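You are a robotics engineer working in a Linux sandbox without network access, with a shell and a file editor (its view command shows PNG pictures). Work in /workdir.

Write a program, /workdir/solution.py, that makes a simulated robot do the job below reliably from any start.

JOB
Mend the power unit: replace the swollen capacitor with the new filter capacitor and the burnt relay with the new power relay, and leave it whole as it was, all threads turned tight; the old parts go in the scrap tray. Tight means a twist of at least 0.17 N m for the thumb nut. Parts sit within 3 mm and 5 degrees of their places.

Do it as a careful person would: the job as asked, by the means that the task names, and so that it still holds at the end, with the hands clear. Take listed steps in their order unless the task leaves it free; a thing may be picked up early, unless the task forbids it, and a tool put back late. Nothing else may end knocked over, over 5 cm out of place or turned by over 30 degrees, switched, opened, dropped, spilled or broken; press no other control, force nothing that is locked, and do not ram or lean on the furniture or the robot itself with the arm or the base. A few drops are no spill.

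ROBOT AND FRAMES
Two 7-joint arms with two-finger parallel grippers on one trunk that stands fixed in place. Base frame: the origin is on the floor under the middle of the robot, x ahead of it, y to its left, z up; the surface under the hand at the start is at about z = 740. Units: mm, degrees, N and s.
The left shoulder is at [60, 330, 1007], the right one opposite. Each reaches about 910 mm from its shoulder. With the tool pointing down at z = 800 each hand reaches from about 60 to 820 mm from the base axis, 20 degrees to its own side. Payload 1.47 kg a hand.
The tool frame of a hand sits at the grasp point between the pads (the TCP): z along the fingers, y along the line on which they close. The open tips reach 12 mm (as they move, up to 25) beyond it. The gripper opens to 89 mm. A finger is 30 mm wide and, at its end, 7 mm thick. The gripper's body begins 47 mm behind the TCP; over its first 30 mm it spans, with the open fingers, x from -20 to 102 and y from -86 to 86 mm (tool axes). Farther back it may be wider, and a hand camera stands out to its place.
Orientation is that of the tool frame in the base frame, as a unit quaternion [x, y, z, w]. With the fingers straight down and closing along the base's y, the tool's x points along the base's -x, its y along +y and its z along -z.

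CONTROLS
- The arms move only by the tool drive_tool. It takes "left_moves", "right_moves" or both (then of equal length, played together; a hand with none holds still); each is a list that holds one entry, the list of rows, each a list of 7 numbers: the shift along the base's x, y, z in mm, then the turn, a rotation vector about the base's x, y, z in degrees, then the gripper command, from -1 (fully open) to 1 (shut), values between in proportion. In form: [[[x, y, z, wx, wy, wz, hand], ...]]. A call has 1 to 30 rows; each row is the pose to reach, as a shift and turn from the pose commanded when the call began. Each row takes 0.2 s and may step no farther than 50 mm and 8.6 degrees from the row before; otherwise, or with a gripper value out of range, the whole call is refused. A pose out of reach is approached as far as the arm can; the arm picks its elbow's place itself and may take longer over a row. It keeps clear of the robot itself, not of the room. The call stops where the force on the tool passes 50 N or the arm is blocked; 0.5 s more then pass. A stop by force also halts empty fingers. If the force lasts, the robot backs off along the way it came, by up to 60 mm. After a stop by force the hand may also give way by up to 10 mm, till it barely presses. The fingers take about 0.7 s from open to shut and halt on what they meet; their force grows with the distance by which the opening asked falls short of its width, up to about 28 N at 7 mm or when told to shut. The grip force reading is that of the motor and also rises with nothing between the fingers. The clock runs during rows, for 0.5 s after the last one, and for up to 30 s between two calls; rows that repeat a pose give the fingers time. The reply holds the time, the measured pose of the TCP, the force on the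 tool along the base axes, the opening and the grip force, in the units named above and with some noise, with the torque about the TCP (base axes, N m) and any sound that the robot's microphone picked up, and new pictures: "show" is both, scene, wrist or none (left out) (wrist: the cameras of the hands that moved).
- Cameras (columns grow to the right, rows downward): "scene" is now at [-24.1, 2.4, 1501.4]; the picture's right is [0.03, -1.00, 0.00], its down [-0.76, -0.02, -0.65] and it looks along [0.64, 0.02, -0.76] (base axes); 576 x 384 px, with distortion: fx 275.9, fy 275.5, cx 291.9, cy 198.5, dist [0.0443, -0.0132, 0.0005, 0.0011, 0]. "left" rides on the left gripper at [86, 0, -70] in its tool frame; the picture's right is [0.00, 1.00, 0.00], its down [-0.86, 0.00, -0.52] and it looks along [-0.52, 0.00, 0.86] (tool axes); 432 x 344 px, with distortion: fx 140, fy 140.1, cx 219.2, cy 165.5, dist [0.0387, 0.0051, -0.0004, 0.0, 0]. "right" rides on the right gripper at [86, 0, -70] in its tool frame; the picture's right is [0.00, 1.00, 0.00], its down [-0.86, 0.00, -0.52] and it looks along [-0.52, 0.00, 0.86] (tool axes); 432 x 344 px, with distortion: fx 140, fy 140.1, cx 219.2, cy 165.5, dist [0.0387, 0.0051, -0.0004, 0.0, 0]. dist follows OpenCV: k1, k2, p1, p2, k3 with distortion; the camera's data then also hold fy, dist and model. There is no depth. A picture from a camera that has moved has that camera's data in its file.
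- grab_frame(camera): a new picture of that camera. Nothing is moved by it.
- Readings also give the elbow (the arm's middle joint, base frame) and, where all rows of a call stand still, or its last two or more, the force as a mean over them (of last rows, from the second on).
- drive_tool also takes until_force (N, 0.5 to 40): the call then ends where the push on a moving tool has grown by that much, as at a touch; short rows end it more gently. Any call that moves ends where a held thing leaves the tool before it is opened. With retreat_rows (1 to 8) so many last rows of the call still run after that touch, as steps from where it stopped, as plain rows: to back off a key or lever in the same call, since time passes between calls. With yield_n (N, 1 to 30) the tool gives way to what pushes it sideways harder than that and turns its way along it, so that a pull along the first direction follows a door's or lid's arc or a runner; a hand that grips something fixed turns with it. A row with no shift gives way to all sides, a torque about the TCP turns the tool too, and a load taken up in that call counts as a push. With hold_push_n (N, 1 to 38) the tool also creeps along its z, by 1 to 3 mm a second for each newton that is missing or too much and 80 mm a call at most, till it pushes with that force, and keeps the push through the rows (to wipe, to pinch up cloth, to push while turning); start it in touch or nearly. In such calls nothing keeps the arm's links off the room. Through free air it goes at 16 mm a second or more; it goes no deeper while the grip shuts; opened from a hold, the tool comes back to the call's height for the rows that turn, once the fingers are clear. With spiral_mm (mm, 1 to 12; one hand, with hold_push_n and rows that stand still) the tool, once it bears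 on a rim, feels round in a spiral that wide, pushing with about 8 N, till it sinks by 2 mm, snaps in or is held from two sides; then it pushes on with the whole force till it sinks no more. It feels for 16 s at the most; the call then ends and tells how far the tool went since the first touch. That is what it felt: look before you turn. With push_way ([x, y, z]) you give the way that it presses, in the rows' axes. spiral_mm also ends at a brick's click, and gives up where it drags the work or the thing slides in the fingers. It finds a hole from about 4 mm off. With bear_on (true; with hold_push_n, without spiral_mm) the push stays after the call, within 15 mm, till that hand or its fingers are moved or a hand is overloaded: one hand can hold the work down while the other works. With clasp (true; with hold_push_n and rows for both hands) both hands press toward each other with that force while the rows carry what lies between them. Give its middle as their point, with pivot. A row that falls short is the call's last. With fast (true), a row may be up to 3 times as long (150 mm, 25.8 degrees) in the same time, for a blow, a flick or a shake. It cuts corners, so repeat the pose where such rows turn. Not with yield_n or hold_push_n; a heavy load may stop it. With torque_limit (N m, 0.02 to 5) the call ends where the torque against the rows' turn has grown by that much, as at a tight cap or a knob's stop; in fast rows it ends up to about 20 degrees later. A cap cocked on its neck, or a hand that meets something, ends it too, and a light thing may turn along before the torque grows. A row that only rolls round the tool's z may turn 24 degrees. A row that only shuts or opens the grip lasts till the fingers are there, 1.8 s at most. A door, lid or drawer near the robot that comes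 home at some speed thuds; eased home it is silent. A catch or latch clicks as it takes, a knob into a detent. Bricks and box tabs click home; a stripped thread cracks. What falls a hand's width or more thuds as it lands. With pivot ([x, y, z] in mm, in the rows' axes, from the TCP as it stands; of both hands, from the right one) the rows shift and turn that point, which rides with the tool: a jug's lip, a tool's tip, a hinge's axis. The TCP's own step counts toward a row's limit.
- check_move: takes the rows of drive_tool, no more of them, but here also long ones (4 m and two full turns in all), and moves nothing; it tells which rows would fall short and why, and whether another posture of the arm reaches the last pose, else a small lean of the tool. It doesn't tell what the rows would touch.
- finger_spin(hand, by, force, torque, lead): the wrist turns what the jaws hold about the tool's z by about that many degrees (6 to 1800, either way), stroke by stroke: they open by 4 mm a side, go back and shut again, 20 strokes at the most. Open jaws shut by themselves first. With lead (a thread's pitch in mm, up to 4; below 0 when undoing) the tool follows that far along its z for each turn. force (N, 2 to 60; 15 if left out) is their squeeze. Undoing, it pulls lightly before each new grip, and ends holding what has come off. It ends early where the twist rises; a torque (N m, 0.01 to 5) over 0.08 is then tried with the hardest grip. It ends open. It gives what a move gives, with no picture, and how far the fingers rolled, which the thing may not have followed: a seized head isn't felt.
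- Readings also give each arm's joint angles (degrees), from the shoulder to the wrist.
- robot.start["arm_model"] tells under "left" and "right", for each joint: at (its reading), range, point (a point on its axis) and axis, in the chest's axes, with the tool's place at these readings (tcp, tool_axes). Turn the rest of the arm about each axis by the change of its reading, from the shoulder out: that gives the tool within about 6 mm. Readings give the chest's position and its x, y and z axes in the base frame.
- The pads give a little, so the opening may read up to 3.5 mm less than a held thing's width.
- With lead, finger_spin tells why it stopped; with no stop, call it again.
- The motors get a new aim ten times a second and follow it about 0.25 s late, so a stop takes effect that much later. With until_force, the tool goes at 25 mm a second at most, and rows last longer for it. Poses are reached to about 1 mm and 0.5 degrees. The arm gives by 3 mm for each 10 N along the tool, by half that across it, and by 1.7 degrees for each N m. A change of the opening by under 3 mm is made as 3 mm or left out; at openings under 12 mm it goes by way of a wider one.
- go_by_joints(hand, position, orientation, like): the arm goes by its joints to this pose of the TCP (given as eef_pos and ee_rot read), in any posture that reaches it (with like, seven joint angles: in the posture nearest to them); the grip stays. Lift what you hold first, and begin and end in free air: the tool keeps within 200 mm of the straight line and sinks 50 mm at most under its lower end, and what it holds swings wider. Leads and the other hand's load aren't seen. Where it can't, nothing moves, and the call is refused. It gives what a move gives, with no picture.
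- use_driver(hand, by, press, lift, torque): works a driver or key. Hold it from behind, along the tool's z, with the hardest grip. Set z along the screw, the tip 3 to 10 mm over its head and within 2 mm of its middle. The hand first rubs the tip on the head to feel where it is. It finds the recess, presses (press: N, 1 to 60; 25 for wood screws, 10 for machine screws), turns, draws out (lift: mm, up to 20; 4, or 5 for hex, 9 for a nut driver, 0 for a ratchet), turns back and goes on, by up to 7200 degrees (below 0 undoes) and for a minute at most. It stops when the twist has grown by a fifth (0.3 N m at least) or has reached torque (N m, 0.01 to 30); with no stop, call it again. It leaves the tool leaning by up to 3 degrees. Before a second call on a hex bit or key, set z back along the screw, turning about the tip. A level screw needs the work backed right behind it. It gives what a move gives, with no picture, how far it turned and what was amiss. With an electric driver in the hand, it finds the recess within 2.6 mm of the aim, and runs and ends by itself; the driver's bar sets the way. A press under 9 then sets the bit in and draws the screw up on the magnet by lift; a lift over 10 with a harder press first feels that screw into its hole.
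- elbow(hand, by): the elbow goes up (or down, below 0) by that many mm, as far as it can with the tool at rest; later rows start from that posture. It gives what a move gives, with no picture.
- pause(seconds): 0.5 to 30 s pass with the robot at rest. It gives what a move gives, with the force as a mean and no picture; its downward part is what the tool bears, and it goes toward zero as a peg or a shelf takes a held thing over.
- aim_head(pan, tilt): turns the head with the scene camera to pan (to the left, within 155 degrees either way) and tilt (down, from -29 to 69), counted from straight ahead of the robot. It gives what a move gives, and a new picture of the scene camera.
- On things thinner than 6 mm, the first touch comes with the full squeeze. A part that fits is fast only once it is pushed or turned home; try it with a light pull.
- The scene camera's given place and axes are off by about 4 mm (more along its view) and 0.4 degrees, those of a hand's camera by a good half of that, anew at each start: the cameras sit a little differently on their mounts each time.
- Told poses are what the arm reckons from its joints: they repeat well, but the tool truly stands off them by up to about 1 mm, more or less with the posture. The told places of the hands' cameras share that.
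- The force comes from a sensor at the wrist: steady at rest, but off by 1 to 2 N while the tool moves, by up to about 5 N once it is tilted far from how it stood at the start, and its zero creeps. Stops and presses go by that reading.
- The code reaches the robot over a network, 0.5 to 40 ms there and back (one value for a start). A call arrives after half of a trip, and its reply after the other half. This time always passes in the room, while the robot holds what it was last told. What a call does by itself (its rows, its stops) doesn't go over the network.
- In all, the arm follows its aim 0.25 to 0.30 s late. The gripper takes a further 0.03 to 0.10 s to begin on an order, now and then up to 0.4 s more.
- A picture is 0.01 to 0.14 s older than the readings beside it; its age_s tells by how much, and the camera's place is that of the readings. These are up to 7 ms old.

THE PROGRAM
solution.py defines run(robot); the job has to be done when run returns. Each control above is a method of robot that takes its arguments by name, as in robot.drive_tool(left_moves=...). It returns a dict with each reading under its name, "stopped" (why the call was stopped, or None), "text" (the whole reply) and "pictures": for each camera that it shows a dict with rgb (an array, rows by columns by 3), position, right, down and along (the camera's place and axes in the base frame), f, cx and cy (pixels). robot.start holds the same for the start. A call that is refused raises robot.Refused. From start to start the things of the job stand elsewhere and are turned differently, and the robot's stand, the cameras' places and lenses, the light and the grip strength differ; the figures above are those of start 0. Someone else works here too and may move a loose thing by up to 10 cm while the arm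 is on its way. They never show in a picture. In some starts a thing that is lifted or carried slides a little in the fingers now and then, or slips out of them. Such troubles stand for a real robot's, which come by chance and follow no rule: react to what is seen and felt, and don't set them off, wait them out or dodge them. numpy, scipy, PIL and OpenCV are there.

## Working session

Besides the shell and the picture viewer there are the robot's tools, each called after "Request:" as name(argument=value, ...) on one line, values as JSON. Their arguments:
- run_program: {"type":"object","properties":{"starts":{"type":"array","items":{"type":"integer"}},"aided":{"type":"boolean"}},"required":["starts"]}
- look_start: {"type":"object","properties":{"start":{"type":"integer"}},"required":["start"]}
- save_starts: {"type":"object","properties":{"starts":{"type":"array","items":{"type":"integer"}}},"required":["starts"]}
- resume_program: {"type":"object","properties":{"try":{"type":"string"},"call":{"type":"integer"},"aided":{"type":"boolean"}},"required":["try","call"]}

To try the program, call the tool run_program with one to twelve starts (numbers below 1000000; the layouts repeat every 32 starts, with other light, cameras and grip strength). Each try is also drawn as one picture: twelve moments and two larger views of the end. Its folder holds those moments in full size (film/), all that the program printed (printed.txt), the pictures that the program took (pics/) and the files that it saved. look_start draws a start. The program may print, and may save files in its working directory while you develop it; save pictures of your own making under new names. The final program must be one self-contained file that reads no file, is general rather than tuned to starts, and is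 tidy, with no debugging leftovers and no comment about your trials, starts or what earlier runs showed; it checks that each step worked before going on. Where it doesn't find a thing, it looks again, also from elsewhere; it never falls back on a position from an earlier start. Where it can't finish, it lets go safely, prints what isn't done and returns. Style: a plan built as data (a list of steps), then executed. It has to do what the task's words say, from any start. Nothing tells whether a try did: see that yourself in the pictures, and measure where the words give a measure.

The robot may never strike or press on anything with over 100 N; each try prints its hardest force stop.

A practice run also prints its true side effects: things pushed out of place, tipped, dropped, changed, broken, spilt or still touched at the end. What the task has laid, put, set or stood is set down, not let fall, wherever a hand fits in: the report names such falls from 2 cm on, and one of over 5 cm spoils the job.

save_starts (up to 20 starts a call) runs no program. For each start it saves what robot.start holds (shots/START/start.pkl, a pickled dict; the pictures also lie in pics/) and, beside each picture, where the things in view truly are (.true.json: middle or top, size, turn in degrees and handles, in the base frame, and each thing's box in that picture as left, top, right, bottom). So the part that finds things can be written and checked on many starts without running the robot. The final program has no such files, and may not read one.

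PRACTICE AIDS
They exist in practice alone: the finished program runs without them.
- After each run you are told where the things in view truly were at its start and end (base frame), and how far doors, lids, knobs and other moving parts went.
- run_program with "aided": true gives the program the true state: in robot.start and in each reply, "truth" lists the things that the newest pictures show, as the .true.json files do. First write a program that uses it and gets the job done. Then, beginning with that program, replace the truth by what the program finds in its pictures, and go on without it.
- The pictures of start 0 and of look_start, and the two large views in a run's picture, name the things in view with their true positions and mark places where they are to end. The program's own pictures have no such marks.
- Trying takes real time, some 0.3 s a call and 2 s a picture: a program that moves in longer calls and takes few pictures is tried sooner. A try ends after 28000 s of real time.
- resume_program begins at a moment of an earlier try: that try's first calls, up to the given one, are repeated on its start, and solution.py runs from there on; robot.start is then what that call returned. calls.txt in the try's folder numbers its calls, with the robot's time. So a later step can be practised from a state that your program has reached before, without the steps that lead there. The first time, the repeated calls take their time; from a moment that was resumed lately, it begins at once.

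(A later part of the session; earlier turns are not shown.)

View /workdir/v/m.png

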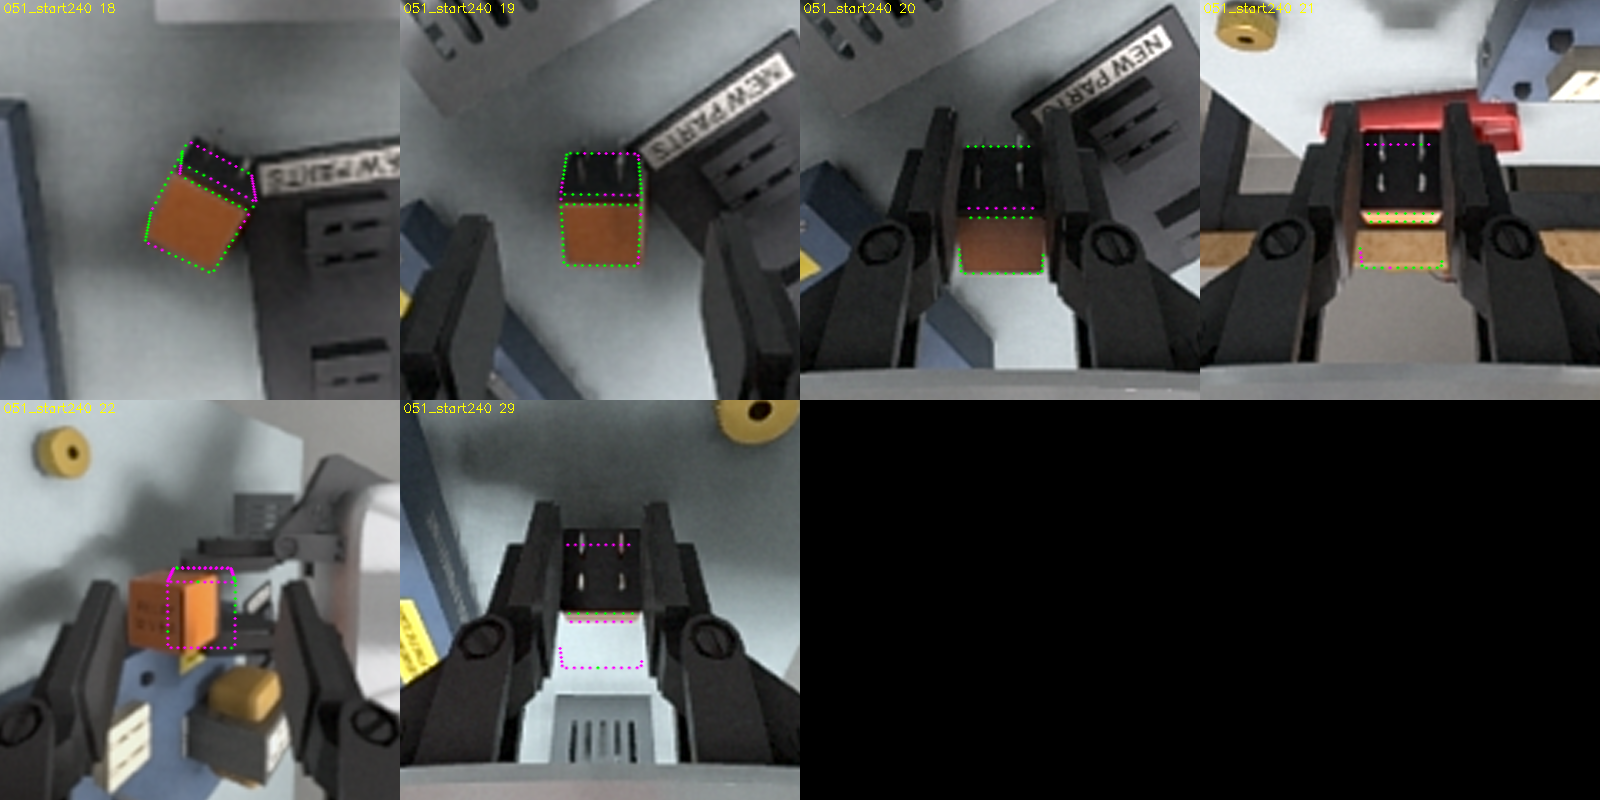

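```bash
cd /workdir; cat dev/src/27_things.py dev/src/40_rig.py
```

```text
# ---------------------------------------------------------------- the things of the job

def pad_shape(width):
    """The outlines of the finger pads in the tool frame; they tell how the camera sits on its mount."""
    pads = NOTHING
    for side in (-1, 1):
        outline = (line((15, 1.5 * side, -1), (15, 5 * side, -1), (1, 0, 0), step=0.6)
                   + line((15, 7.85 * side, -3), (15, 7.85 * side, -11), (1, 0, 0), step=1.6)
                   + line((15, 8.8 * side, -18), (15, 8.8 * side, -32), (1, 0, 0), step=2)
                   + line((11, 0.45 * side, 0), (-10, 0.45 * side, 0), (0, -side, 0), step=2)
                   + line((-14.9, 0, -4), (-14.9, 0, -34), (0, -side, 0), step=2)
                   + face(rectangle((-15, 15), (-40, 0)), 0, "black", side).placed(turn(x=90))
                   + face(rectangle((0, 40), sorted((0, 8 * side))), 15, "black").placed(turn(y=90)))
        pads += outline.placed(shift(0, side * width / 2, tip_reach(width)))
    return pads


def vented_wall(slots, length, half):
    """A wall of the guard, with its outside at z = 0. Its slots count only where they are seen fairly square on."""
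    borders = (line((x + side, -length / 2, z), (x + side, length / 2, z), normal, normal / 2, step=7)
               for x in slots for side in (-1.6, 1.6) for z, normal in ((0, UP), (-1.5, -UP)))
    fields = (face(rectangle((x - 3.5, x + 3.5), (-length / 2, length / 2)), 0, "slotted", 4.0, 7) for x in slots)
    return sum((*borders, *fields), solid((-half, half), (-28, 27), (-1.8, 0)))


# The unit's frame lies on the table under its middle, with y toward the transformer.
STUD = shift(0, -48, 0)
BASE_TOP, SOCKET_TOP, STUD_TOP = 27.0, 36.8, 90.0
SOCKETS = (patch(square(13.8), SOCKET_TOP, "cream", 1.5).placed(STUD @ shift(x=-31))
           + patch(rectangle((-11.9, 11.9), (-14.8, 14.8)), SOCKET_TOP, "cream", 1.5).placed(STUD @ shift(x=31)))
LABEL = (-58, -40), (11, 81)
FITTINGS = [box(STUD @ shift(x=x), (-14, 14), (-15, 15), (BASE_TOP, SOCKET_TOP)) for x in (-31, 31)]
FITTINGS.append(box(LEVEL, *LABEL, (BASE_TOP, BASE_TOP + 1.5)))
PEGS = sum((patch(square(2.8), 31, "black", 1.5).placed(STUD @ shift(x, y)) for x in (-52, 52) for y in (-22.3, 22.3)),
           NOTHING)
UNIT = (prism(rectangle((-66.7, 66.7), (-94.7, 94.7)), (3, BASE_TOP), "slate", step=4).edges_only()
        + face(rectangle((-37, 66), (-16, 10)), BASE_TOP, "slate", step=8)
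        + face(rectangle((-66, -38), (-16, 7)), BASE_TOP, "slate", step=8)
        + face(rectangle((40, 66), (10, 94)), BASE_TOP, "slate", step=8)
        + face(rectangle((-66, 66), (-94, -79)), BASE_TOP, "slate", step=8)
        + face(rectangle((-66, 66), (84, 94)), BASE_TOP, "slate", step=8)
        + patch(rectangle(*LABEL), BASE_TOP, "yellow", 4)
        + patch(rectangle((-10, 10), (22, 76)), 81, None, 5)
        + face(rectangle((-30, -17), (31, 65)), 74, "brass", step=5) + (SOCKETS + PEGS).edges_only()
        + solid((-67, 67), (-95, 95), (3, BASE_TOP)) + solid((-15, 15), (17, 80), (BASE_TOP, 81))
        + solid((-33, 33), (28, 68), (BASE_TOP + 8, 74)) + solid((-3, 3), (-3, 3), (BASE_TOP, STUD_TOP)).placed(STUD))

# A part's frame lies under the middle of its body, with z from the pins to the head and the key mark toward -y.
CAPACITOR = sum((line((3 * side, -14.6, 4), (3 * side, -14.6, 33), (0.17 * side, -1, 0), warm=(-side, 0, 0))
                 for side in (-1, 1)),
                prism(circle(14.75), (0.6, 35.3), "blue", None, "blue") + patch(circle(12.4, 24), 35.3, "silver"))
CAPACITOR.colours = np.where((CAPACITOR.spots[:, 0, 1] < -14.4) & (CAPACITOR.spots[:, 0, 2] > 3), "silver",
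                             CAPACITOR.colours)
RELAY = sum((line((12.8, -12, 3.6), (12.8, 12, 3.6), (1, 0, 0), warm=UP).placed(turn(z=angle))
             for angle in (0, 90, 180, 270)),
            prism(square(12.55), (3.6, 29.3), "orange", "orange", rims=(1,))
            + prism(square(12.55), (0, 3.6), "black", None, "black", rims=(0,)))
OLD_CAPACITOR = prism(circle(14.75), (0.6, 35.3), "brown", "brown", "brown")
OLD_RELAY = prism(square(12.55), (0, 29.3), "brown", "brown", "black")
BORE = face(circle(2.4, 10), 0, "bore", 6.0, 1.2) + patch(circle(2.9, 20), 0, None)
NUT = sum((solid((-10.6, 10.6), (-4.4, 4.4), (4, 13)).placed(turn(z=angle)) for angle in (0, 45, 90, 135)),
          prism(circle(11, 28), (4, 13), "brass", "brass", "brass", step=2)
          + prism(circle(6.5, 12), (0, 4), "brass", None, None, 3, (0,))
          + BORE.placed(shift(z=13)) + BORE.placed(turn(x=180)))
GUARD = sum((vented_wall(range(-reach, reach + 1, 8), 31, half).placed(turn(z=yaw) @ shift(0, -out, 29.5) @ turn(x=90))
             for yaw, out, half, reach in ((0, 28, 58, 48), (90, 58, 28, 16), (180, 28, 58, 48), (270, 58, 28, 16))),
            vented_wall([side * x for side in (-1, 1) for x in range(20, 49, 7)], 35, 58).placed(shift(z=56))
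            + prism(rectangle((-58, 58), (-28, 28)), (0, 56), "silver", "silver", "silver", step=4)
            + patch(rectangle((-56, 56), (-26, 26)), 0, "slotted", 4).placed(turn(x=180)))
TRAY_FLOOR = 4.0
TRAY = sum((solid((-65, 65), sorted((46 * side, 50 * side)), (0, 22))
            + solid(sorted((61 * side, 65 * side)), (-50, 50), (0, 22)) for side in (-1, 1)),
           prism(rectangle((-63, 63), (-48, 48)), (0, 22), "red", "red", step=7, rims=(1,))
           + solid((-65, 65), (-50, 50), (0, TRAY_FLOOR)))
POSTER_LEAN = turn(y=-60)
POSTER = ((patch(rectangle((0, 297), (-210, 210)), 0, None, 12)
           + face(rectangle((0, 60), (-210, 210)), 0, "not table", step=14)
           + solid((0, 297), (-210, 210), (-40, 0))).placed(POSTER_LEAN)
          + face(rectangle((-36, 0), (-250, 250)), 0, "table", step=14)
          + face(rectangle((0, 45), (210, 270)), 0, "table", step=10)
          + face(rectangle((0, 45), (-270, -210)), 0, "table", step=10))
PINS = 8.0
OFFER_HOLD = 10.5
LEAN = 25.0


class Thing:
    """A thing on the table: how it looks, the room that it takes, and where it was last seen."""

    def __init__(self, name, shape, colour, size, bounds=None, yaws=range(0, 360, 15)):
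        self.name, self.shape, self.colour, self.size = name, shape, colour, size
        self.bounds, self.rests, self.yaws, self.axis = bounds or shape.solids, [LEVEL], yaws, 0
        self.seen, self.recalled, self.holder, self.fitted, self.fell = None, None, None, False, False

    @property
    def pose(self):
        return self.seen

    @property
    def middle(self):
        return carry(self.pose, self.bounds[0].pose[:3, 3])

    def boxes(self, frame=LEVEL):
        return [] if self.pose is None else [Box(frame @ self.pose @ pose, half) for pose, half in self.bounds]

    def look_alikes(self, pose):
        """This pose, and others that may be taken for it."""
        return [pose]


class Piece(Thing):
    """A thing that belongs on the unit, at its home. It is either fitted there, held, or lies loose.

    It is picked up for one of three purposes: to use it, to move it elsewhere, or to tip it onto a better face.
    """

    def __init__(self, name, shape, colour, extent, unit, home, fitted, depth, pins=0.0, is_round=False):
        x, y, z = extent
        super().__init__(name, shape, colour, y, [box(LEVEL, (-x / 2, x / 2), (-y / 2, y / 2), (0, z))])
        self.unit, self.home, self.fitted, self.is_new = unit, STUD @ home, fitted, not fitted
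        self.width, self.length, self.depth, self.pins, self.is_round = y, z, depth, pins, is_round
        self.grip, self.purpose, self.up, self.close_views, self.axis = None, None, UP, [], 2 * (x == y)
        self.rests = [shift(z=pins), shift(z=z) @ turn(y=180), shift(z=y / 2) @ turn(x=-90)]
        if x != y:
            self.rests.append(shift(z=x / 2) @ turn(y=90))

    @property
    def pose(self):
        if self.holder:
            return self.holder.pose @ self.grip
        return self.place if self.fitted else self.seen

    @property
    def place(self):
        return None if self.unit.pose is None else self.unit.pose @ self.home

    @property
    def top(self):
        return self.face_toward(self.pose[2, :3])

    def look_alikes(self, pose):
        middle = self.bounds[0].pose
        flips = [turn(y=180)] if self.axis else [turn(x=angle) for angle in (90, 180, 270)]
        return [pose] + [raised(pose @ middle @ flip @ inv(middle), -self.pins * round(pose[2, 2])) for flip in flips]

    def face_toward(self, direction):
        """The normal, in its own frame, of the part of its surface that faces most in this direction."""
        if abs(unit_vector(direction)[2]) > 0.7:
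            return np.sign(direction[2]) * UP
        angle = heading(direction)
        return turn(z=angle if self.is_round else 90 * round(angle / 90))[:3, 0]

    def span(self, way):
        """How far it extends along a direction of its own frame."""
        if self.is_round:
            return self.width * np.hypot(*way[:2]) + self.length * abs(way[2])
        return 2 * np.abs(way) @ self.bounds[0].half

    def tips_left(self, top):
        """How often it has to be tipped before it can be used, if this face is up."""
        if self.pins:
            return int(self.is_new and abs(top[2]) > 0.5)
        return 0 if top[2] > 0.5 else 1 if abs(top[2]) < 0.5 and (self.is_round or abs(top[0]) > 0.5) else 2

    def tipped(self, tool):
        """What points up when a hand that takes it at this slanting pose has tipped it, all but onto its next face."""
        toward = -tool[:3, 2] @ self.pose[:3, :3]
        return unit_vector(self.face_toward(toward - toward @ self.top * self.top) + 0.14 * self.top)

    def head_grasp(self, depth=None):
        """The tool pose, in its own frame, at which the fingertips reach this far down from its head.

        The hand that takes a plug-in part leans toward the robot, as it can't reach the sockets otherwise.
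        """
        head = shift(z=self.length - (self.depth if depth is None else depth))
        if self.pins:
            head = head @ shift(x=-6) @ turn(y=-LEAN) @ shift(x=FINGER_HALF) @ turn(z=180)
        return head @ FINGERS_DOWN @ shift(z=-tip_reach(self.width))

    def resting(self, x, y, level, yaw):
        """The pose in which it would rest at this spot once set down, turned by yaw about the vertical."""
        pose = turn(z=yaw) @ aligning(self.pose[:3, :3] @ self.up, UP) @ self.pose
        high = self.span(self.up) / 2 + self.pins * (self.up[2] > 0.5)
        return shift(*(x, y, level + high) - carry(pose, self.bounds[0].pose[:3, 3])) @ pose

    def _grasp_frames(self):
        """Frames at its middle, with z out of its top and y along a line on which the fingers can close."""
        top, axes = self.top, np.eye(4)
        lies = abs(top[2]) < 0.5
        ahead = -UP if lies else np.array([-1.0, 0, 0])
        axes[:3, :3] = np.array([ahead, np.cross(top, ahead), top]).T
        turned = [axes @ turn(z=yaw) for yaw in range(0, 360, 30 if self.is_round and not lies else 90)]
        middle = self.pose @ self.bounds[0].pose
        return [middle @ each for each in turned if abs(self.span(each[:3, 1]) - self.width) < 1]

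    def _tipping_grasps(self):
        """Slanting grasps after which the hand can set it on a better face without meeting the table first."""
        balls, rise = hand_balls(self.width + 16), max(self.span(self.top) / 2 - 22, 0)
        radii = balls[:, 3] + 7 * (balls[:, 3] > 10)
        for frame, pitch, aside, deep in itertools.product(self._grasp_frames(), (35, 45, 55, 62), (0, 6, 11), (1, 4)):
            for side in (-1, 1):
                tool = (frame @ shift(z=rise) @ turn(y=side * pitch) @ turn(x=180)
                        @ shift(x=-side * aside, z=deep - tip_reach(self.width)))
                up, points = self.tipped(tool), carry(inv(self.pose @ self.bounds[0].pose) @ tool, balls[:, :3])
                fall = max((radii - points @ up).max() - self.span(up) / 2, 0)
                if fall < 5 and self.tips_left(up) < self.tips_left(self.top):
                    yield 0.3 * pitch + aside - 4 * deep + 3 * fall, tool

    def grasps(self, purpose):
        """Tool poses that take it from above, each with how awkward it is.

        A new part is taken by its pin end for use, with the pins toward the camera, so that its head stands out.
        """
        top, frames = self.top, self._grasp_frames()
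        if purpose == "tip":
            yield from self._tipping_grasps()
        if purpose == "tip" or purpose == "use" and self.tips_left(top):
            return
        alongs, pitches = (0, 7, -7), (0, 15, -15, 30, -30, 45, -45)
        rolls = (0, 12, -12, 24, -24, 36, -36) if abs(top[2]) < 0.5 and self.is_round else (0, 8, -8, 16, -16)
        if purpose == "use" and self.is_new:
            frames, alongs, pitches = frames[:1], (self.length / 2 - OFFER_HOLD + FINGER_HALF,), (0, 12, 22)
        elif purpose == "use" and not self.pins:
            alongs = pitches = rolls = (0,)
        high = self.span(top)
        depth = min(26, high - (3 if self.pins else 1.5)) - high / 2
        for frame, along, pitch, roll in itertools.product(frames, alongs, pitches, rolls):
            dip = FINGER_HALF * np.sin(np.radians(abs(pitch))) + np.sin(np.radians(abs(roll))) * self.width / 4
            tool = (frame @ shift(x=along, z=max(-2 - depth, 0)) @ turn(x=roll) @ turn(y=pitch) @ turn(x=180)
                    @ shift(z=max(depth - dip, 1) - tip_reach(self.width)))
            backward = purpose == "use" and not (self.pins or self.is_round) and frame is not frames[0]
            yield 2 * abs(along) + abs(pitch) + abs(roll) * (1 if self.is_round else 3) + 20 * backward, tool


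def read_stripe(view, pose):
    """The turn about a capacitor's axis that brings its frame's -y to the white stripe, or None.

    A highlight on the sleeve is pale as well, but it stays bluish and fades out slowly on both sides.
    """
    angles = np.arange(-180.0, 180.0, 2.0)
    outward = np.c_[np.sin(np.radians(angles)), -np.cos(np.radians(angles)), 0 * angles]
    points = carry(pose, 15 * outward[:, None] + np.arange(13.0, 33.0)[:, None] * UP)
    facing = np.sum(outward @ pose[:3, :3].T * unit_vector(view.eye - points[:, 0]), 1)
    pixels = view.pixels(points)
    _, green, blue = np.moveaxis(view.read(view.rgb, pixels), -1, 0)
    pale = np.percentile(np.clip(green / np.maximum(blue, 0.05), 0, 1), 30, axis=1)
    shown = (view.read(view.clear, pixels).mean(1) > 0.7) & (facing > 0.25)

    def round_about(values, steps):
        return np.array([np.roll(values, step) for step in steps])

    band = round_about(pale, range(-4, 5)).min(0)
    steep, gentle = np.sort([round_about(pale, side * np.arange(8, 11)).mean(0) for side in (-1, 1)], 0)
    stripe = (band > 0.83) & (band - steep > 0.21) & (band - gentle > 0.04) & round_about(shown, range(-10, 11)).all(0)
    return angles[np.argmax(stripe * round_about(pale, range(-6, 7)).mean(0))] if stripe.any() else None


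def read_label(view, pose):
    """The turn about a relay's axis that brings its frame's -y to the bar beside the print on its head, or None."""
< truncated lines 260-292 >
...s((0, 3))
        self.unit = unit = Thing("power unit", UNIT, "yellow", 40, UNIT.solids + FITTINGS)
        self.tray = Thing("scrap tray", TRAY, "red", 100, yaws=range(0, 180, 15))
        self.poster = Thing("poster", POSTER, "not table", 100, yaws=range(-40, 41, 10))
        capacitor = dict(extent=(30, 30, 36), unit=unit, home=shift(31, 0, 37), depth=22, pins=PINS, is_round=True)
        relay = dict(extent=(26, 26, 30), unit=unit, home=shift(-31, 0, 37), depth=22, pins=PINS)
        self.pieces = {piece.name: piece for piece in (
            Piece("thumb nut", NUT, "brass", (22, 22, 13), unit, shift(z=83), True, 11, is_round=True),
            Piece("guard", GUARD, "slotted", (116, 56, 56), unit, shift(z=BASE_TOP), True, 24),
            Piece("swollen capacitor", OLD_CAPACITOR, "brown", fitted=True, **capacitor),
            Piece("burnt relay", OLD_RELAY, "brown", fitted=True, **relay),
            Piece("filter capacitor", CAPACITOR, "blue", fitted=False, **capacitor),
            Piece("power relay", RELAY, "orange", fitted=False, **relay))}
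        self.things = [unit, self.tray, self.poster, *self.pieces.values()]

    def call(self, name, **arguments):
        self.reply = getattr(self.robot, name)(**arguments)
        return self.reply["stopped"]

    def check_holds(self):
        for arm in (self.left, self.right):
            piece = arm.held
            if piece and not arm.grips(piece):
                piece.recalled, piece.fell = piece.pose, True
                piece.seen, piece.holder, arm.held = None, None, None
                raise Slipped(f"the {piece.name} slipped out of the {arm.side} hand")

    def room(self):
        """Boxes for the wall on the table's left, the bench on its right and the poster at its back."""
        (front, _), (right, left) = self.table
        poster = self.poster.boxes() or [box(LEVEL, (front + 380, front + 700), (right, left), (0, 1010))]
        return poster + [box(LEVEL, (-1000, 1500), (left + 40, left + 500), (0, 2200)),
                         box(LEVEL, (front - 220, 1500), (right - 1000, right - 50), (0, 855))]

    def obstacles(self, but=None, floor=CLUTTER):
        """Boxes for the table, with so much clutter on it, and for all that stands there."""
        return [box(LEVEL, *self.table, (TABLE - 40, TABLE + floor))] + [
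            each for thing in self.things if thing is not but and not thing.holder for each in thing.boxes()]

    def _settle(self, thing, pose, views, rough=True):
        """Fit a level thing to the views from a rough or a nearly right pose. Gives the pose and a score of up to 2."""
        frame = inv(thing.pose if thing is self.unit and thing.pose is not None else pose)
        others = [each for other in self.things if other is not thing for each in other.boxes(frame)]
        shape = thing.shape + Shape([], [], [], others)
        if rough:
            pose = seek(shape, pose, views, ON_THE_LEVEL, rounds=6)[0]
        if thing.shape is CAPACITOR:
            rolled = pose @ np.array([turn(z=angle) for angle in range(0, 360, 8)])
            rolled = rolled[likeness(shape, rolled, views).argmax()]
            shape, pose = thing.shape + Shape([], [], [], others).placed(inv(rolled) @ pose), rolled
        pose, share = snap(shape, pose, views, ON_THE_LEVEL)
        sunk = TABLE - 0.5 - carry(pose, shape.edges[:, 0])[:, 2].min()
        return pose, share + likeness(shape, pose, views)[0] - 0.08 * max(sunk, 0) * isinstance(thing, Piece)

    def _masked(self, views, things, above=0.0):
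        """The views without what these things hide, as far as they stand out over that level."""
        hulls = [corners(each) for thing in things for each in thing.boxes()]
        return [view.without([hull for hull in hulls if hull[:, 2].max() > above + 1
                              and (carry(inv(view.pose), hull)[:, 2] > 15).all()]) for view in views]

    def _surfaces(self, thing):
        """Where a thing may rest: ranges of x and y, and a level."""
        x, y = self.table
        yield (self.unit.middle[0] + 80, x[1]) if thing is self.poster else x, y, TABLE
        if thing.fell:
            is_scrap = thing.pins and not thing.is_new
            for support in [self.unit, self.pieces["guard"]] + [self.tray] * (not is_scrap):
                if support is not thing and support.pose is not None:
                    x, y, z = corners(support.boxes()[0]).T
                    yield (x.min(), x.max()), (y.min(), y.max()), z.max()

    def spot(self, thing, views, near=None):
        """Look for a thing in these views, everywhere or near a point. Tells whether it is there."""
        is_piece, tries = isinstance(thing, Piece), []
        others = [other for other in self.things if other is not thing]
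        views = self._masked(views, [other for other in others if other.holder])
        rivals = [other for other in others if not other.fitted or thing is not self.unit]
        rests = thing.rests if thing.fell or (is_piece and thing.pins) else thing.rests[:1]
        for x, y, level in self._surfaces(thing):
            if near is not None:
                x, y = (np.clip((at - 135, at + 135), *ends) for at, ends in zip(near, (x, y)))
            unhidden = self._masked(views, rivals, level)
            for rest in rests:
                count = 6 if len(rests) == 1 else 2 if abs(rest[2, 2]) > 0.7 else 4
                tries += search(thing, rest, count, unhidden, x, y, level)
        if thing.fell:
            tries += [raised(thing.place, by) for by in (0, 6)]
        fits = [self._settle(thing, pose, views) for pose in tries]
        if is_piece and fits:
            best = sorted(fits, key=lambda fit: -fit[1])[:5 if len(rests) > 1 else 2]
            spread = (thing.size / 9, thing.size / 9, 2, 0, 0, 400 / thing.size)
            fits += [self._settle(thing, trace(thing.shape, pose, views, spread), views, False) for pose, _ in best]
        if thing.fell:
            best, _ = max(fits, key=lambda fit: fit[1])
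            fits += [self._settle(thing, pose, views, False) for pose in thing.look_alikes(best)]
        if thing.pose is not None:
            thing.recalled = thing.pose
            last = thing.pose if is_piece else flat(*thing.pose[:2, 3], yaw=heading(thing.pose[:3, 0]))
            fits += [self._settle(thing, shift(x, y) @ last, views, False) for x, y in circle(2, 5)]
            fits += [self._settle(thing, pose, views) for pose in thing.look_alikes(last)]
            fits += [self._settle(thing, trace(thing.shape, last, views, (5, 5, 0, 0, 0, 3)), views, False)]
        if thing.shape is GUARD and thing.pose is not None:  # From many sides it looks much the same either way up.
            fits = [(pose, score + 0.07 * (pose[:3, 2] @ thing.pose[:3, 2] > 0.7)) for pose, score in fits]
        pose, score = max(fits, key=lambda fit: fit[1], default=(None, 0.0))
        if score <= FOUND:
            thing.seen = None
            return False
        if thing.shape in (GUARD, TRAY) and thing.recalled is not None and pose[:3, 0] @ thing.recalled[:3, 0] < 0:
            pose = pose @ turn(z=180)  # Both its ends look alike.
        thing.seen = pose
        if thing.fell and pose[2, 2] > 0.95 and np.linalg.norm((pose - thing.place)[:3, 3] * (1, 1, 0.4)) < 6:
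            thing.fitted = True
        return True

    def refine_by_sockets(self, view):
        """Correct the unit's place by its empty sockets alone."""
        views = self._masked([view], [piece for piece in self.pieces.values() if piece.holder or piece.fitted])
        pose, share = snap(SOCKETS + Shape([], [], [], UNIT.solids), self.unit.pose, views, (1.5, 1.5, 0, 0, 0, 0))
        if share > 0.6:
            self.unit.seen = pose

    def regrip(self, arm, view):
        """Measure how the piece sits in the hand, where it may have slid. A part held by one end may even swing."""
        piece = arm.held
        piece.grip = inv(arm.pose) @ self.held_pose(piece, view)
        if not (piece.is_new and piece.purpose == "use" and arm is self.left):
            return
        pin_end = shift(*-carry(piece.grip, 5 * UP)) @ piece.grip
        swings = np.array([arm.pose @ shift(x, 0, z) @ turn(y=angle) @ pin_end
                           for angle in range(30, 331, 15) for x in range(-18, 19, 4) for z in range(4, 29, 4)])
        best = swings[np.argsort(-likeness(piece.shape, swings, [view]))[:12:3]]
        swung = max((trace(piece.shape, pose, [view], IN_HAND, arm.pose) for pose in best),
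                    key=lambda pose: agreement(piece.shape, pose, view))
        if agreement(piece.shape, swung, view) > agreement(piece.shape, piece.pose, view) + 0.35:
            piece.grip, piece.purpose = inv(arm.pose) @ swung, "move"
            piece.up = piece.face_toward(-piece.grip[2, :3])
            raise Slipped(f"the {piece.name} has swung round between the fingers")

    def held_pose(self, piece, *views):
        """The pose of a held piece, which may have slid or tipped. Views from the other hand come second."""
        spread = IN_HAND + (0, 1.1 * (len(views) > 1), 0, 0, 0, 0)
        return trace(piece.shape, piece.pose, views, spread, piece.holder.pose)

    def on_table(self, x, y, z=0.0):
        """The point that lies so far from the middle of the table's front edge."""
        (front, _), sides = self.table
        return np.array([front + x, np.mean(sides) + y, TABLE + z])

    def inland(self, points):
        """How far these points are from the nearest edge of the table."""
        low, high = np.array(self.table).T
        return np.minimum(points[..., :2] - low, high - points[..., :2]).min(-1)

    def home(self, arm):
        """The pose in which a hand is out of the way and overlooks the table."""
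        return over(*self.on_table(0, 200 if arm is self.left else -330, 320))

    def park(self, arm):
        if not arm.held and arm.width < OPEN - 3:
            arm.open()
        if not arm.parked:
            arm.travel(self.home(arm))

    def overviews(self):
        """Views of the whole table: first from where the hands park, then from elsewhere."""
        for arm in (self.right, self.left):
            self.park(arm)
        self.overview = [self.left.look(), self.right.look()]
        yield self.overview
        for forward, outward, yaw in ((150, -120, 0), (200, 0, 50), (280, -100, -50), (-60, -100, 0)):
            for arm, side in ((self.left, 1), (self.right, -1)):
                pose = shift(forward, side * outward, -20) @ self.home(arm) @ turn(z=side * yaw)
                if arm.hand_gap([pose], self.room()) > 15 and arm.reaches(pose):
                    arm.travel(pose)
                    yield [arm.look()]
                    self.park(arm)

    def look_at(self, arm, point, distance, yaws=range(0, 360, 45)):
        """Go and take a picture of a point from close by. Gives the view, or None if the hand can't get there."""
        boxes, poses = self.room() + self.obstacles(), []
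        for lean in (0, LEAN):
            above = shift(*point) @ turn(y=-lean) @ shift(z=distance)
            poses += sorted((above @ over(0, 0, 0, yaw) @ shift(x=back) for back in (0, 50) for yaw in yaws),
                            key=lambda pose: np.linalg.norm(rotvec(pose @ inv(arm.aim))) + 2 * apart(pose, above))
        self.park(arm.other)
        for pose in poses:
            if arm.hand_gap([pose], boxes) > 12 and arm.reaches(pose):
                if not arm.held:
                    arm.open()
                arm.travel(pose)
                return arm.look()
        return None

    def _close_views(self, x, y):
        """Views of a spot on the table from opposite sides."""
        for yaws in ((0, 45, -45), (180, 135, -135), (90, -90)):
            arms = (self.left, self.right) if y > self.unit.middle[1] - 150 else (self.right, self.left)
            view = next(filter(None, (self.look_at(arm, (x, y, TABLE), 180, yaws) for arm in arms)), None)
            if view:
                yield [view]

    def find(self, thing):
        """Make sure that the thing's place is known. Look where it last was, then everywhere, then round the unit."""
        if thing is not self.unit:
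            self.find(self.unit)
        if thing.pose is not None:
            return
        searches = [self.overviews()]
        if thing is not self.unit and thing.recalled is not None:
            searches = [self._close_views(*thing.recalled[:2, 3]), *searches, self._close_views(*self.unit.middle[:2])]
        if not any(self.spot(thing, views) for views in itertools.chain(*searches)):
            raise Failed(f"the {thing.name} is nowhere to be seen")

    def measure(self, thing, view):
        """Measure a thing's pose in a close view. Tells how far off it was."""
        before = thing.middle
        if not self.spot(thing, [view], before):
            raise Slipped(f"the {thing.name} isn't where it was")
        off = float(np.linalg.norm(thing.middle - before))
        if isinstance(thing, Piece) and (thing.is_new or thing.fell) and not thing.fitted:
            thing.close_views = thing.close_views[-1:] * (off < 15) + [view]
            thing.seen = trace(thing.shape, thing.seen, thing.close_views, ASKEW)
        return off

    def inspect(self, arm, thing, distance=125.0):
        """Go and measure a thing from close by. Gives the view, or None if the hand can't get there."""
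        self.find(thing)
        view = self.look_at(arm, thing.middle, distance)
        if view:
            self.measure(thing, view)
        return view

    def free_poses(self, piece, wish, yaws):
        """Poses in which the piece would rest on bare table with room round it, the most wished for first."""
        (front, back), (right, left) = self.table
        points, found = grid((front + 10, back), (right + 10, left - 10), TABLE, 5), []
        bare = np.max([view.shows("table", points) for view in self.overview], 0) > 0.1
        bare &= distance_to(self.obstacles(piece, floor=-30) + self.room() + self.taken, points + 8 * UP) > 8
        middle, half = piece.bounds[0]
        for rank, yaw in enumerate(yaws):
            pose, footprint = piece.resting(0, 0, TABLE, yaw), np.zeros((45, 45), np.uint8)
            outline = corners(Box(pose @ middle, np.maximum(half + 14, 40)))[:, 1::-1] / 5 + 22
            cv2.fillConvexPoly(footprint, cv2.convexHull(outline.round().astype(np.int32)), 1)
            roomy = cv2.erode(bare.astype(np.uint8), footprint, borderType=cv2.BORDER_CONSTANT, borderValue=0)
            spare = 5 * cv2.distanceTransform(roomy, cv2.DIST_L2, 3)[::3, ::3]
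            found += [(np.linalg.norm(spot - wish) + 15 * rank - 6 * min(extra, 30), shift(*spot) @ pose)
                      for spot, extra in zip(points[::3, ::3, :2][spare > 0], spare[spare > 0])]
        return [pose for _, pose in sorted(found, key=lambda each: each[0])]
```

```bash
cd /workdir; cat dev/src/50_skills.py
```

```text
# ---------------------------------------------------------------- picking up and setting down

STAND_OFF = 55.0
HOVER = TABLE + 160.0


def withdraw(arm):
    """Let go of anything that isn't properly held, and back away from the work."""
    if arm.held:
        return arm.move(arm.above(arm.aim), step=8)
    if arm.command > 0.9:
        arm.open(min(arm.width + 16, OPEN))
    near = arm.hand_gap([arm.aim], arm.rig.obstacles()) < 25 or apart(arm.aim, arm.other.aim) < 120
    back = arm.aim @ shift(z=-50 * near)
    return arm.move(back, raised(back, max(HOVER - back[2, 3], 0)), step=15)


def onward(piece):
    """The tool pose over the piece's place to which it is carried for use, as a list."""
    return [raised(piece.place, 60) @ piece.head_grasp()]


def choose_grasp(rig, arm, piece, purpose):
    """The handiest grasp that has room and is in reach: its tool pose, opening and purpose; or None."""
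    boxes, found = rig.room() + rig.obstacles(piece, floor=0), []

    def cost(grasp):
        return grasp[0] + 0.05 * np.linalg.norm(rotvec(grasp[1] @ inv(FINGERS_DOWN)))

    for _, tool in sorted(piece.grasps(purpose), key=cost):
        way = [tool @ shift(z=-back) for back in (STAND_OFF, STAND_OFF / 2, 0)]
        opening = next((piece.width + play for play in (24, 18, 12)
                        if arm.hand_gap(way, boxes, piece.width + play) > 1), None)
        if opening:
            found.append((tool, opening, purpose) if arm.reaches(*way, width=opening) else None)
            goes_on = purpose == "use" and piece.is_round and not piece.pins
            if len(found) > 25 or found[-1] and (not goes_on or arm.reaches(*way, *onward(piece))):
                break
    return found[-1] or next(filter(None, found), None) if found else None


def pick_up(rig, arm, piece, purposes):
    """Lift a loose piece, whose pose is known, for the first of these purposes for which the hand can get at it."""
    for _ in range(7):
        grasp = next(filter(None, (choose_grasp(rig, arm, piece, purpose) for purpose in purposes)), None)
        if piece.fitted or not grasp:
            return
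        tool, opening, purpose = grasp
        ready = tool @ shift(z=-STAND_OFF)
        if apart(ready, arm.aim) < 8 and np.linalg.norm(rotvec(ready @ inv(arm.aim))) < 10:
            break
        arm.open(opening)
        arm.travel(ready, [tool], onward(piece) * (not piece.pins))
        rig.measure(piece, arm.look())
    else:
        raise Slipped(f"the {piece.name} can't be made out well enough")
    arm.go(ready)
    short = arm.feel(tool)
    if short > 0.7 * piece.span(piece.top):
        raise Slipped(f"the {arm.side} hand met something on its way to the {piece.name}")
    arm.shut()
    if not arm.grips(piece):
        raise Slipped(f"the {arm.side} hand missed the {piece.name}")
    arm.hold(piece, purpose=purpose if short < 7 else "move")  # A shallow hold will only do for laying it better.
    arm.go(arm.above(arm.aim), step=8)
    if piece.is_new:
        rig.regrip(arm, arm.look())


def drag_clear(rig, piece):
    """Draw a piece away from what hems it in, with the shut fingers of either hand on its top."""
    middle, half = piece.middle, piece.span(piece.top) / 2
    top = middle + UP * (half + piece.pins * (piece.top[2] < -0.5) + tip_reach(0))
    boxes = rig.room() + rig.obstacles(piece, floor=0)
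    walls = [each for each in boxes if corners(each)[:, 2].max() > middle[2] - half + 6]

    def room(bearing):
        spots = middle + np.outer((8, 20, 35), turn(z=bearing)[:3, 0])
        return np.minimum(distance_to(walls, spots), rig.inland(spots)).sum()

    for bearing in sorted(range(0, 360, 15), key=room, reverse=True)[:5]:
        for arm, lean, ahead, yaw in itertools.product((rig.left, rig.right), (0, LEAN), (-8, 0, 5), (0, 180, 90, -90)):
            way = turn(z=bearing)[:3, 0]
            start = shift(*top + ahead * way) @ turn(y=-lean) @ over(0, 0, 0, bearing + yaw)
            poses = [raised(start, 40), start, shift(*36 * way) @ start]
            if arm.hand_gap(poses, boxes, 0) > 1 and arm.reaches(*poses, width=0):
                rig.park(arm.other)
                arm.shut()
                arm.travel(poses[0], poses[1:])
                if arm.feel(raised(start, -10), force=2, step=3):
                    arm.move(shift(*36 * way) @ arm.aim, step=3, hold_push_n=2, push_way=[0, 0, -1])
                return arm.go(raised(arm.aim, 40), step=8)
    raise Slipped(f"neither hand can get at the {piece.name}")


def set_down(rig, arm, pose):
    """Lower the held piece to this pose till it rests, let go and lift the hand."""
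    piece = arm.held
    tool = pose @ inv(piece.grip)
    arm.travel(arm.above(tool), [tool])
    if not 2 < arm.feel(raised(tool, -16), force=3, step=3) < 27:
        rig.taken.append(box(pose, (-10, 10), (-10, 10), (-20, 20)))
        arm.go(arm.above(arm.aim), step=8)
        rig.regrip(arm, arm.look())
        raise Slipped(f"the {piece.name} didn't come to rest where it should")
    arm.move(arm.pose)
    arm.open(piece.width + 16)
    arm.go(raised(arm.aim, 70), step=15)


def lay_aside(rig, arm, wish=(100, 50), yaw=0, turns=(0, 30, -30, 60, -60, 90, -90, 120, -120, 150, -150, 180)):
    """Set the held piece down on bare table near the wished spot, at this yaw or else one of these turns off it.

    At yaw 0 it is as on the unit or, if it lies, has the end by which it is taken next toward the robot.
    """
    piece = arm.held
    boxes = rig.room() + rig.obstacles(floor=-7 if piece.purpose == "tip" else -2)
    ahead = (1, 0, 0) if abs(piece.up[2]) > 0.5 else UP if piece.pins else -UP
    ahead = heading(piece.resting(0, 0, 0, 0)[:3, :3] @ ahead)
    poses = rig.free_poses(piece, rig.on_table(*wish)[:2], [yaw + each - ahead for each in turns])
    for is_open_to, choice in ((arm.leads_through, poses[:90:2]), (arm.reaches, poses[:600:3] + poses[600::23])):
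        for pose in choice:
            way = [raised(pose, up) @ inv(piece.grip) for up in (70, 0)]
            if arm.hand_gap(way, boxes, piece.width + 16) > 1 and is_open_to(*way):
                return set_down(rig, arm, pose)
    raise Failed(f"there is no free spot for the {piece.name}")


def approach(rig, arm, thing, tool_for, height):
    """Bring a hand over its place at a thing, and measure the thing and the hand's load from there. Gives the view."""
    rig.park(arm.other)
    for _ in range(4):
        rig.find(thing)
        tool = tool_for()
        swings = [shift(*tool[:3, 3]) @ turn(z=yaw) @ shift(*-tool[:3, 3]) @ tool for yaw in (-15, 15)]
        arm.travel(arm.above(raised(tool, height)), [tool], swings)
        view = arm.look()
        if arm.held:
            rig.regrip(arm, view)
        if rig.measure(thing, view) < 10:
            return view
    raise Slipped(f"the {thing.name} can't be made out well enough")


def take_out(rig, arm, piece):
    """Grip a piece that sits on the unit, spin it loose if it is the nut, and draw it straight up."""
    def tool():
        return piece.place @ piece.head_grasp()

    arm.open()
    approach(rig, arm, rig.unit, tool, 55)
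    arm.open(piece.width + 20)
    arm.go(raised(tool(), piece.depth + 12))
    if arm.feel(tool()) > 3:
        raise Slipped(f"the {arm.side} hand met something on its way to the {piece.name}")
    arm.shut()
    if not arm.grips(piece):
        piece.seen, piece.fitted = None, not piece.fell
        raise Slipped(f"the {arm.side} hand missed the {piece.name}")
    if piece.name == "thumb nut" and not any("come off" in arm.spin(by=-1800, lead=-0.5) for _ in range(8)):
        raise Slipped("the thumb nut doesn't come off")
    arm.hold(piece, arm.pose @ inv(piece.head_grasp()))
    arm.go(raised(arm.aim, 14), step=3)
    arm.go(arm.above(arm.aim), step=8)


def fetch(rig, arm, piece):
    """Get a piece into this hand for use. If the hand can't take it as it lies, lay it better first."""
    for yaw in (0, 0, 90, -90, 180, 0):
        rig.find(piece)
        for hand, purposes in ((arm, ("use", "tip", "move")), (arm.other, ("tip", "move"))):
            if not (piece.holder or piece.fitted) and rig.inspect(hand, piece):
                pick_up(rig, hand, piece, purposes)
        if piece.fitted:
            return take_out(rig, rig.right if piece.pins else rig.left, piece)
        if not piece.holder:
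            drag_clear(rig, piece)
        elif piece.purpose == "use":
            return None
        else:
            lay_aside(rig, piece.holder, (100, 50 if arm is rig.left else -250), yaw)
    raise Slipped(f"the {piece.name} won't come to lie well")


# ---------------------------------------------------------------- from hand to hand

def taking_pose(part, pose):
    """The right hand's pose for taking the offered part by its head, as deep as the left hand allows; or None."""
    left = part.holder
    theirs, ours = hand_balls(part.width), np.vstack([hand_balls(part.width + play) for play in (0, 10, 22)])
    for depth in np.arange(21.0, 9.0, -0.5):
        tool = pose @ part.head_grasp(depth)
        between = np.linalg.norm(carry(tool, ours[:, :3])[:, None] - carry(left.pose, theirs[:, :3]), axis=-1)
        if (between - ours[:, 3:] - theirs[:, 3]).min() > 2:
            return tool
    return None


def offer(rig, part, angles, preferred=()):
    """Hold the part low with its head toward the right hand, which must be able to take it at any of these angles."""
    left, right = rig.left, rig.right
    level = turn(x=180) @ aligning(-part.grip[:3, 2], (1, 0, 0))
    level = shift(*-carry(level @ part.grip, part.bounds[0].pose[:3, 3])) @ level
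    choice = itertools.product((55, 75, 100, 130, 170), (120, 100), (-30, 30, -90, 90), (90, 70, 110, 50), (35, 20))
    tools = [shift(*rig.on_table(x, y, z)) @ turn(z=bearing) @ turn(y=dip) @ level for z, x, y, bearing, dip in choice]
    for tool in [*preferred, *tools]:
        ways = [[tool @ part.grip @ turn(z=angle) @ part.head_grasp(depth) for depth in (-15, 21)] for angle in angles]
        if (right.hand_gap(sum(ways, []), rig.obstacles(floor=0), part.width + 22) > 8
                and left.fits([tool, tool @ shift(z=-50)], 8, floor=LOW_CLUTTER)
                and all(right.reaches(*way, width=part.width + 22) for way in ways)):
            if tool is not left.aim:
                rig.park(right)
                left.travel(tool, [tool @ shift(z=-50)])
            return right.open(part.width + 22)
    raise Slipped(f"there is no room to pass the {part.name} from hand to hand")


def read_key(rig, part, views):
    """Turn the held part's frame so that its key mark is at -y. Tells whether the last view shows that mark."""
    pose = rig.held_pose(part, *views) if len(views) > 1 else part.pose
    angle = (read_stripe if part.is_round else read_label)(views[-1], pose)
    if angle is not None and part.is_round:
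        fine, _ = snap(part.shape, pose @ turn(z=angle), views[-1:], (0.3, 0.3, 0.1, 0.1, 0.1, 5), pose)
        angle = rotvec(inv(pose) @ fine)[2]
    if angle is not None:
        part.grip, part.up = part.grip @ turn(z=angle), carry(turn(z=-angle), part.up)
    return angle is not None


def find_key(rig, part):
    """Look at the offered part from here and there till its key mark shows. Gives the last view of each hand."""
    views = [rig.left.look()]
    rig.regrip(rig.left, views[0])
    if part.is_round:
        angles = (60, -60, 120, -120, 180, 0, 90, -90, 150, -150, 30, -30)
        viewpoints = [over(0, 0, part.length + 40, 90 + angle) for angle in angles]
    else:
        viewpoints = [turn(z=angle) @ part.head_grasp(depth) for depth in (-15, -35) for angle in (0, 90, -90, 180)]
    viewpoints = (part.pose @ each for each in viewpoints if rig.right.fits([part.pose @ each], 8))
    while not read_key(rig, part, views):
        viewpoint = next(viewpoints, None)
        if viewpoint is None:
            part.purpose = "move"
            raise Slipped(f"the {part.name}'s key mark can't be made out")
        rig.right.travel(viewpoint)
        views[1:] = [rig.right.look()]
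    return views


def hand_over(rig, part):
    """The right hand takes the part from the left one by its head, with the key mark under one finger."""
    left, right = rig.left, rig.right
    offer(rig, part, (0, 90, 180, 270))
    views = find_key(rig, part)
    offer(rig, part, (0,), preferred=[left.aim])
    if apart(views[0].tool, left.pose) > 3:
        views = [left.look()]
        rig.regrip(left, views[0])
    right.travel(part.pose @ part.head_grasp(-15), [part.pose @ part.head_grasp(21)], onward(part))
    if apart(views[-1].tool, right.pose) > 3:
        views[1:] = [right.look()]
    pose = rig.held_pose(part, *views)
    tool = taking_pose(part, pose)
    if tool is None:
        withdraw(right)
        rig.park(right)
        lay_aside(rig, left)
        raise Slipped(f"too little of the {part.name} stands out of the left hand")
    right.go(shift(*26 * pose[:3, 2]) @ tool)
    if right.feel(tool) > 3:
        raise Slipped(f"the right hand met something on its way to the {part.name}")
    right.shut()
    if not right.grips(part):
        raise Slipped(f"the right hand missed the {part.name}")
    left.open(part.width + 22)
    right.hold(part, pose)
    left.go(left.aim @ shift(z=-50))
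    rig.park(left)


# ---------------------------------------------------------------- fitting pieces to the unit

LIGHT_PUSH = dict(hold_push_n=4, push_way=[0, 0, -1])


class Seating:
    """Feeling a held piece into its place. Offsets are (x, y, yaw) from that place; heights are over the seat."""

    def __init__(self, rig, piece):
        arm = piece.holder
        self.arm, self.piece = arm, piece
        view = approach(rig, arm, rig.unit, lambda: self.tool(0), 35 if piece.pins else 20)
        if piece.pins:
            rig.refine_by_sockets(view)
        if self.height > 45:
            arm.go(self.tool(self.height))
            arm.go(self.tool(25), step=10)
            rig.regrip(arm, arm.look())
        self.zero, self.slack, self.clear, self.offset = arm.steady_force(), arm.torque, 17.0, (0, 0, 0)

    def tool(self, height, offset=(0, 0, 0)):
        x, y, yaw = offset
        return self.piece.place @ flat(x, y, height, yaw) @ inv(self.piece.grip)

    @property
    def height(self):
        return (self.piece.pose - self.piece.place)[2, 3]

    @property
    def yaw(self):
        return rotvec(inv(self.piece.place) @ self.piece.pose)[2]

    def turned(self, by):
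        """The tool's aim, turned about the piece's upright axis."""
        axis = shift(*self.piece.pose[:3, 3])
        return axis @ turn(z=by) @ inv(axis) @ self.arm.aim

    def touch(self, offset):
        """Come down at this offset till the piece bears on something with a light push. Gives its height."""
        lifted = raised(self.arm.aim, max(self.clear - self.height, 0))
        self.arm.move(lifted, self.tool(self.clear, offset), step=8)
        if not self.arm.feel(self.tool(-4, offset), force=3, step=2) or self.height > 15:
            raise Slipped(f"the {self.piece.name} didn't meet the unit where it should")
        if not self.piece.pins:
            self.arm.move(self.arm.aim, hold=5, **LIGHT_PUSH)
        self.clear = max(self.height + 4, 11)
        return self.height

    def sweep(self, yaw):
        """Turn the piece toward this yaw under a light push. Gives the yaw at which it catches, or None."""
        turns = np.linspace(0, yaw - self.yaw, int(abs(yaw - self.yaw) / 1.25) + 2)[1:]
        stopped = self.arm.move(*map(self.turned, turns), torque_limit=0.06, **LIGHT_PUSH)
        self.arm.rig.check_holds()
        return self.yaw if stopped else None

    def let_go(self):
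        self.arm.move(self.arm.pose)
        self.arm.open(self.piece.width + 16)
        self.piece.fitted = True
        self.arm.go(at_height(self.arm.aim, HOVER), step=15)


def find_slots(seating):
    """Turn a part to and fro on its socket, here and there, till its pins are caught from both sides."""
    swing = 20 if seating.piece.is_round else 6
    for x, y in ((0, 0), (2, 0), (-2, 0), (0, 1.6), (0, -1.6), (4, 0), (-4, 0)):
        seating.touch((x, y, swing / 2))
        low, high = seating.sweep(-swing), seating.sweep(swing)
        if low is None and high is not None:
            low = seating.sweep(-swing)
        if None not in (low, high) and high - low < 10:
            return seating.arm.move(seating.turned((low + high) / 2 - seating.yaw), hold=2)
    raise Slipped(f"the {seating.piece.name} found no way into its socket")


def plug(rig, part):
    """Feel the part's pins into the socket, push it home and try it with a light pull."""
    seating, arm = Seating(rig, part), part.holder
    part.purpose = "move"  # Should this fail, the part is laid down and taken afresh.
    find_slots(seating)
    entered = seating.height
    for _ in range(24):
        force, twist = arm.force - seating.zero, (arm.torque - seating.slack)[2]
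        if "snap" in str(rig.reply.get("heard")) or force[2] > 32:
            break
        arm.move(shift(*0.3 * force[:2], -1.5) @ seating.turned(10 * twist), hold=2)
    seated = seating.height
    arm.move(raised(arm.pose, 2.5), step=3, hold=3)
    if seated > entered - 4.5 or seating.height > seated + 2:
        raise Slipped(f"the {part.name} didn't snap home")
    seating.let_go()


def thread_on_stud(seating, step):
    """Touch the stud's top beside the piece's hole, then feel about till the piece sinks lower than that."""
    top = seating.touch((0, 5, 0))
    for x, y in sorted(grid((-3, 4), (-2, 3), 0, 1).reshape(-1, 3)[:, :2], key=lambda at: at @ (at * (1, 1.5))):
        if seating.touch((step * x, step * y, 0)) < top - 1:
            return step * x, step * y
    raise Slipped(f"the {seating.piece.name} found no way onto the stud")


def cover(rig, guard):
    """Feel the guard over the stud, then turn it a little till it drops over its pegs."""
    seating = Seating(rig, guard)
    x, y = thread_on_stud(seating, 1.6)
    for yaw in (1.5, -1.5, 3, -3, 4.5, -4.5, None):
        if seating.height < 2:
            return seating.let_go()
        if yaw:
            seating.clear = seating.height + 2
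            seating.touch((x, y, yaw))
    raise Slipped("the guard won't go down over its pegs")


# The nut is tight at 0.17 N m; this leaves a margin for the noise of the wrist's sensor.
FIRM_TWIST = 0.215


def bears_twist(arm, nut):
    """Turn the nut on slowly, and tell whether it comes to bear a firm twist.

    The turn is a long one, since the fingers slip from corner to corner of the nut before they bite.
    """
    start, slack = arm.aim, arm.torque[2]
    arm.shut()
    limit = max(FIRM_TWIST + slack - arm.torque[2], 0.05)
    stopped = arm.grips(nut) and arm.move(*[start @ turn(z=2.0 * row) for row in range(1, 25)], torque_limit=limit)
    arm.open(nut.width + 16)
    arm.go(start)
    return "torque grew" in str(stopped)


def tighten(arm, nut):
    """Run the nut down its thread, and make sure that it is down and tight."""
    if not any("twist" in arm.spin(by=1800, lead=1, torque=FIRM_TWIST) for _ in range(6)):
        raise Slipped("the thumb nut doesn't take its thread")
    if (arm.pose - nut.place @ nut.head_grasp())[2, 3] > 2:
        raise Slipped("the thumb nut jams before it is down")
    arm.go(raised(arm.aim, 1))
    if not any(bears_twist(arm, nut) for _ in range(5)):
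        raise Failed("the fingers slip on it before it is tight")
```

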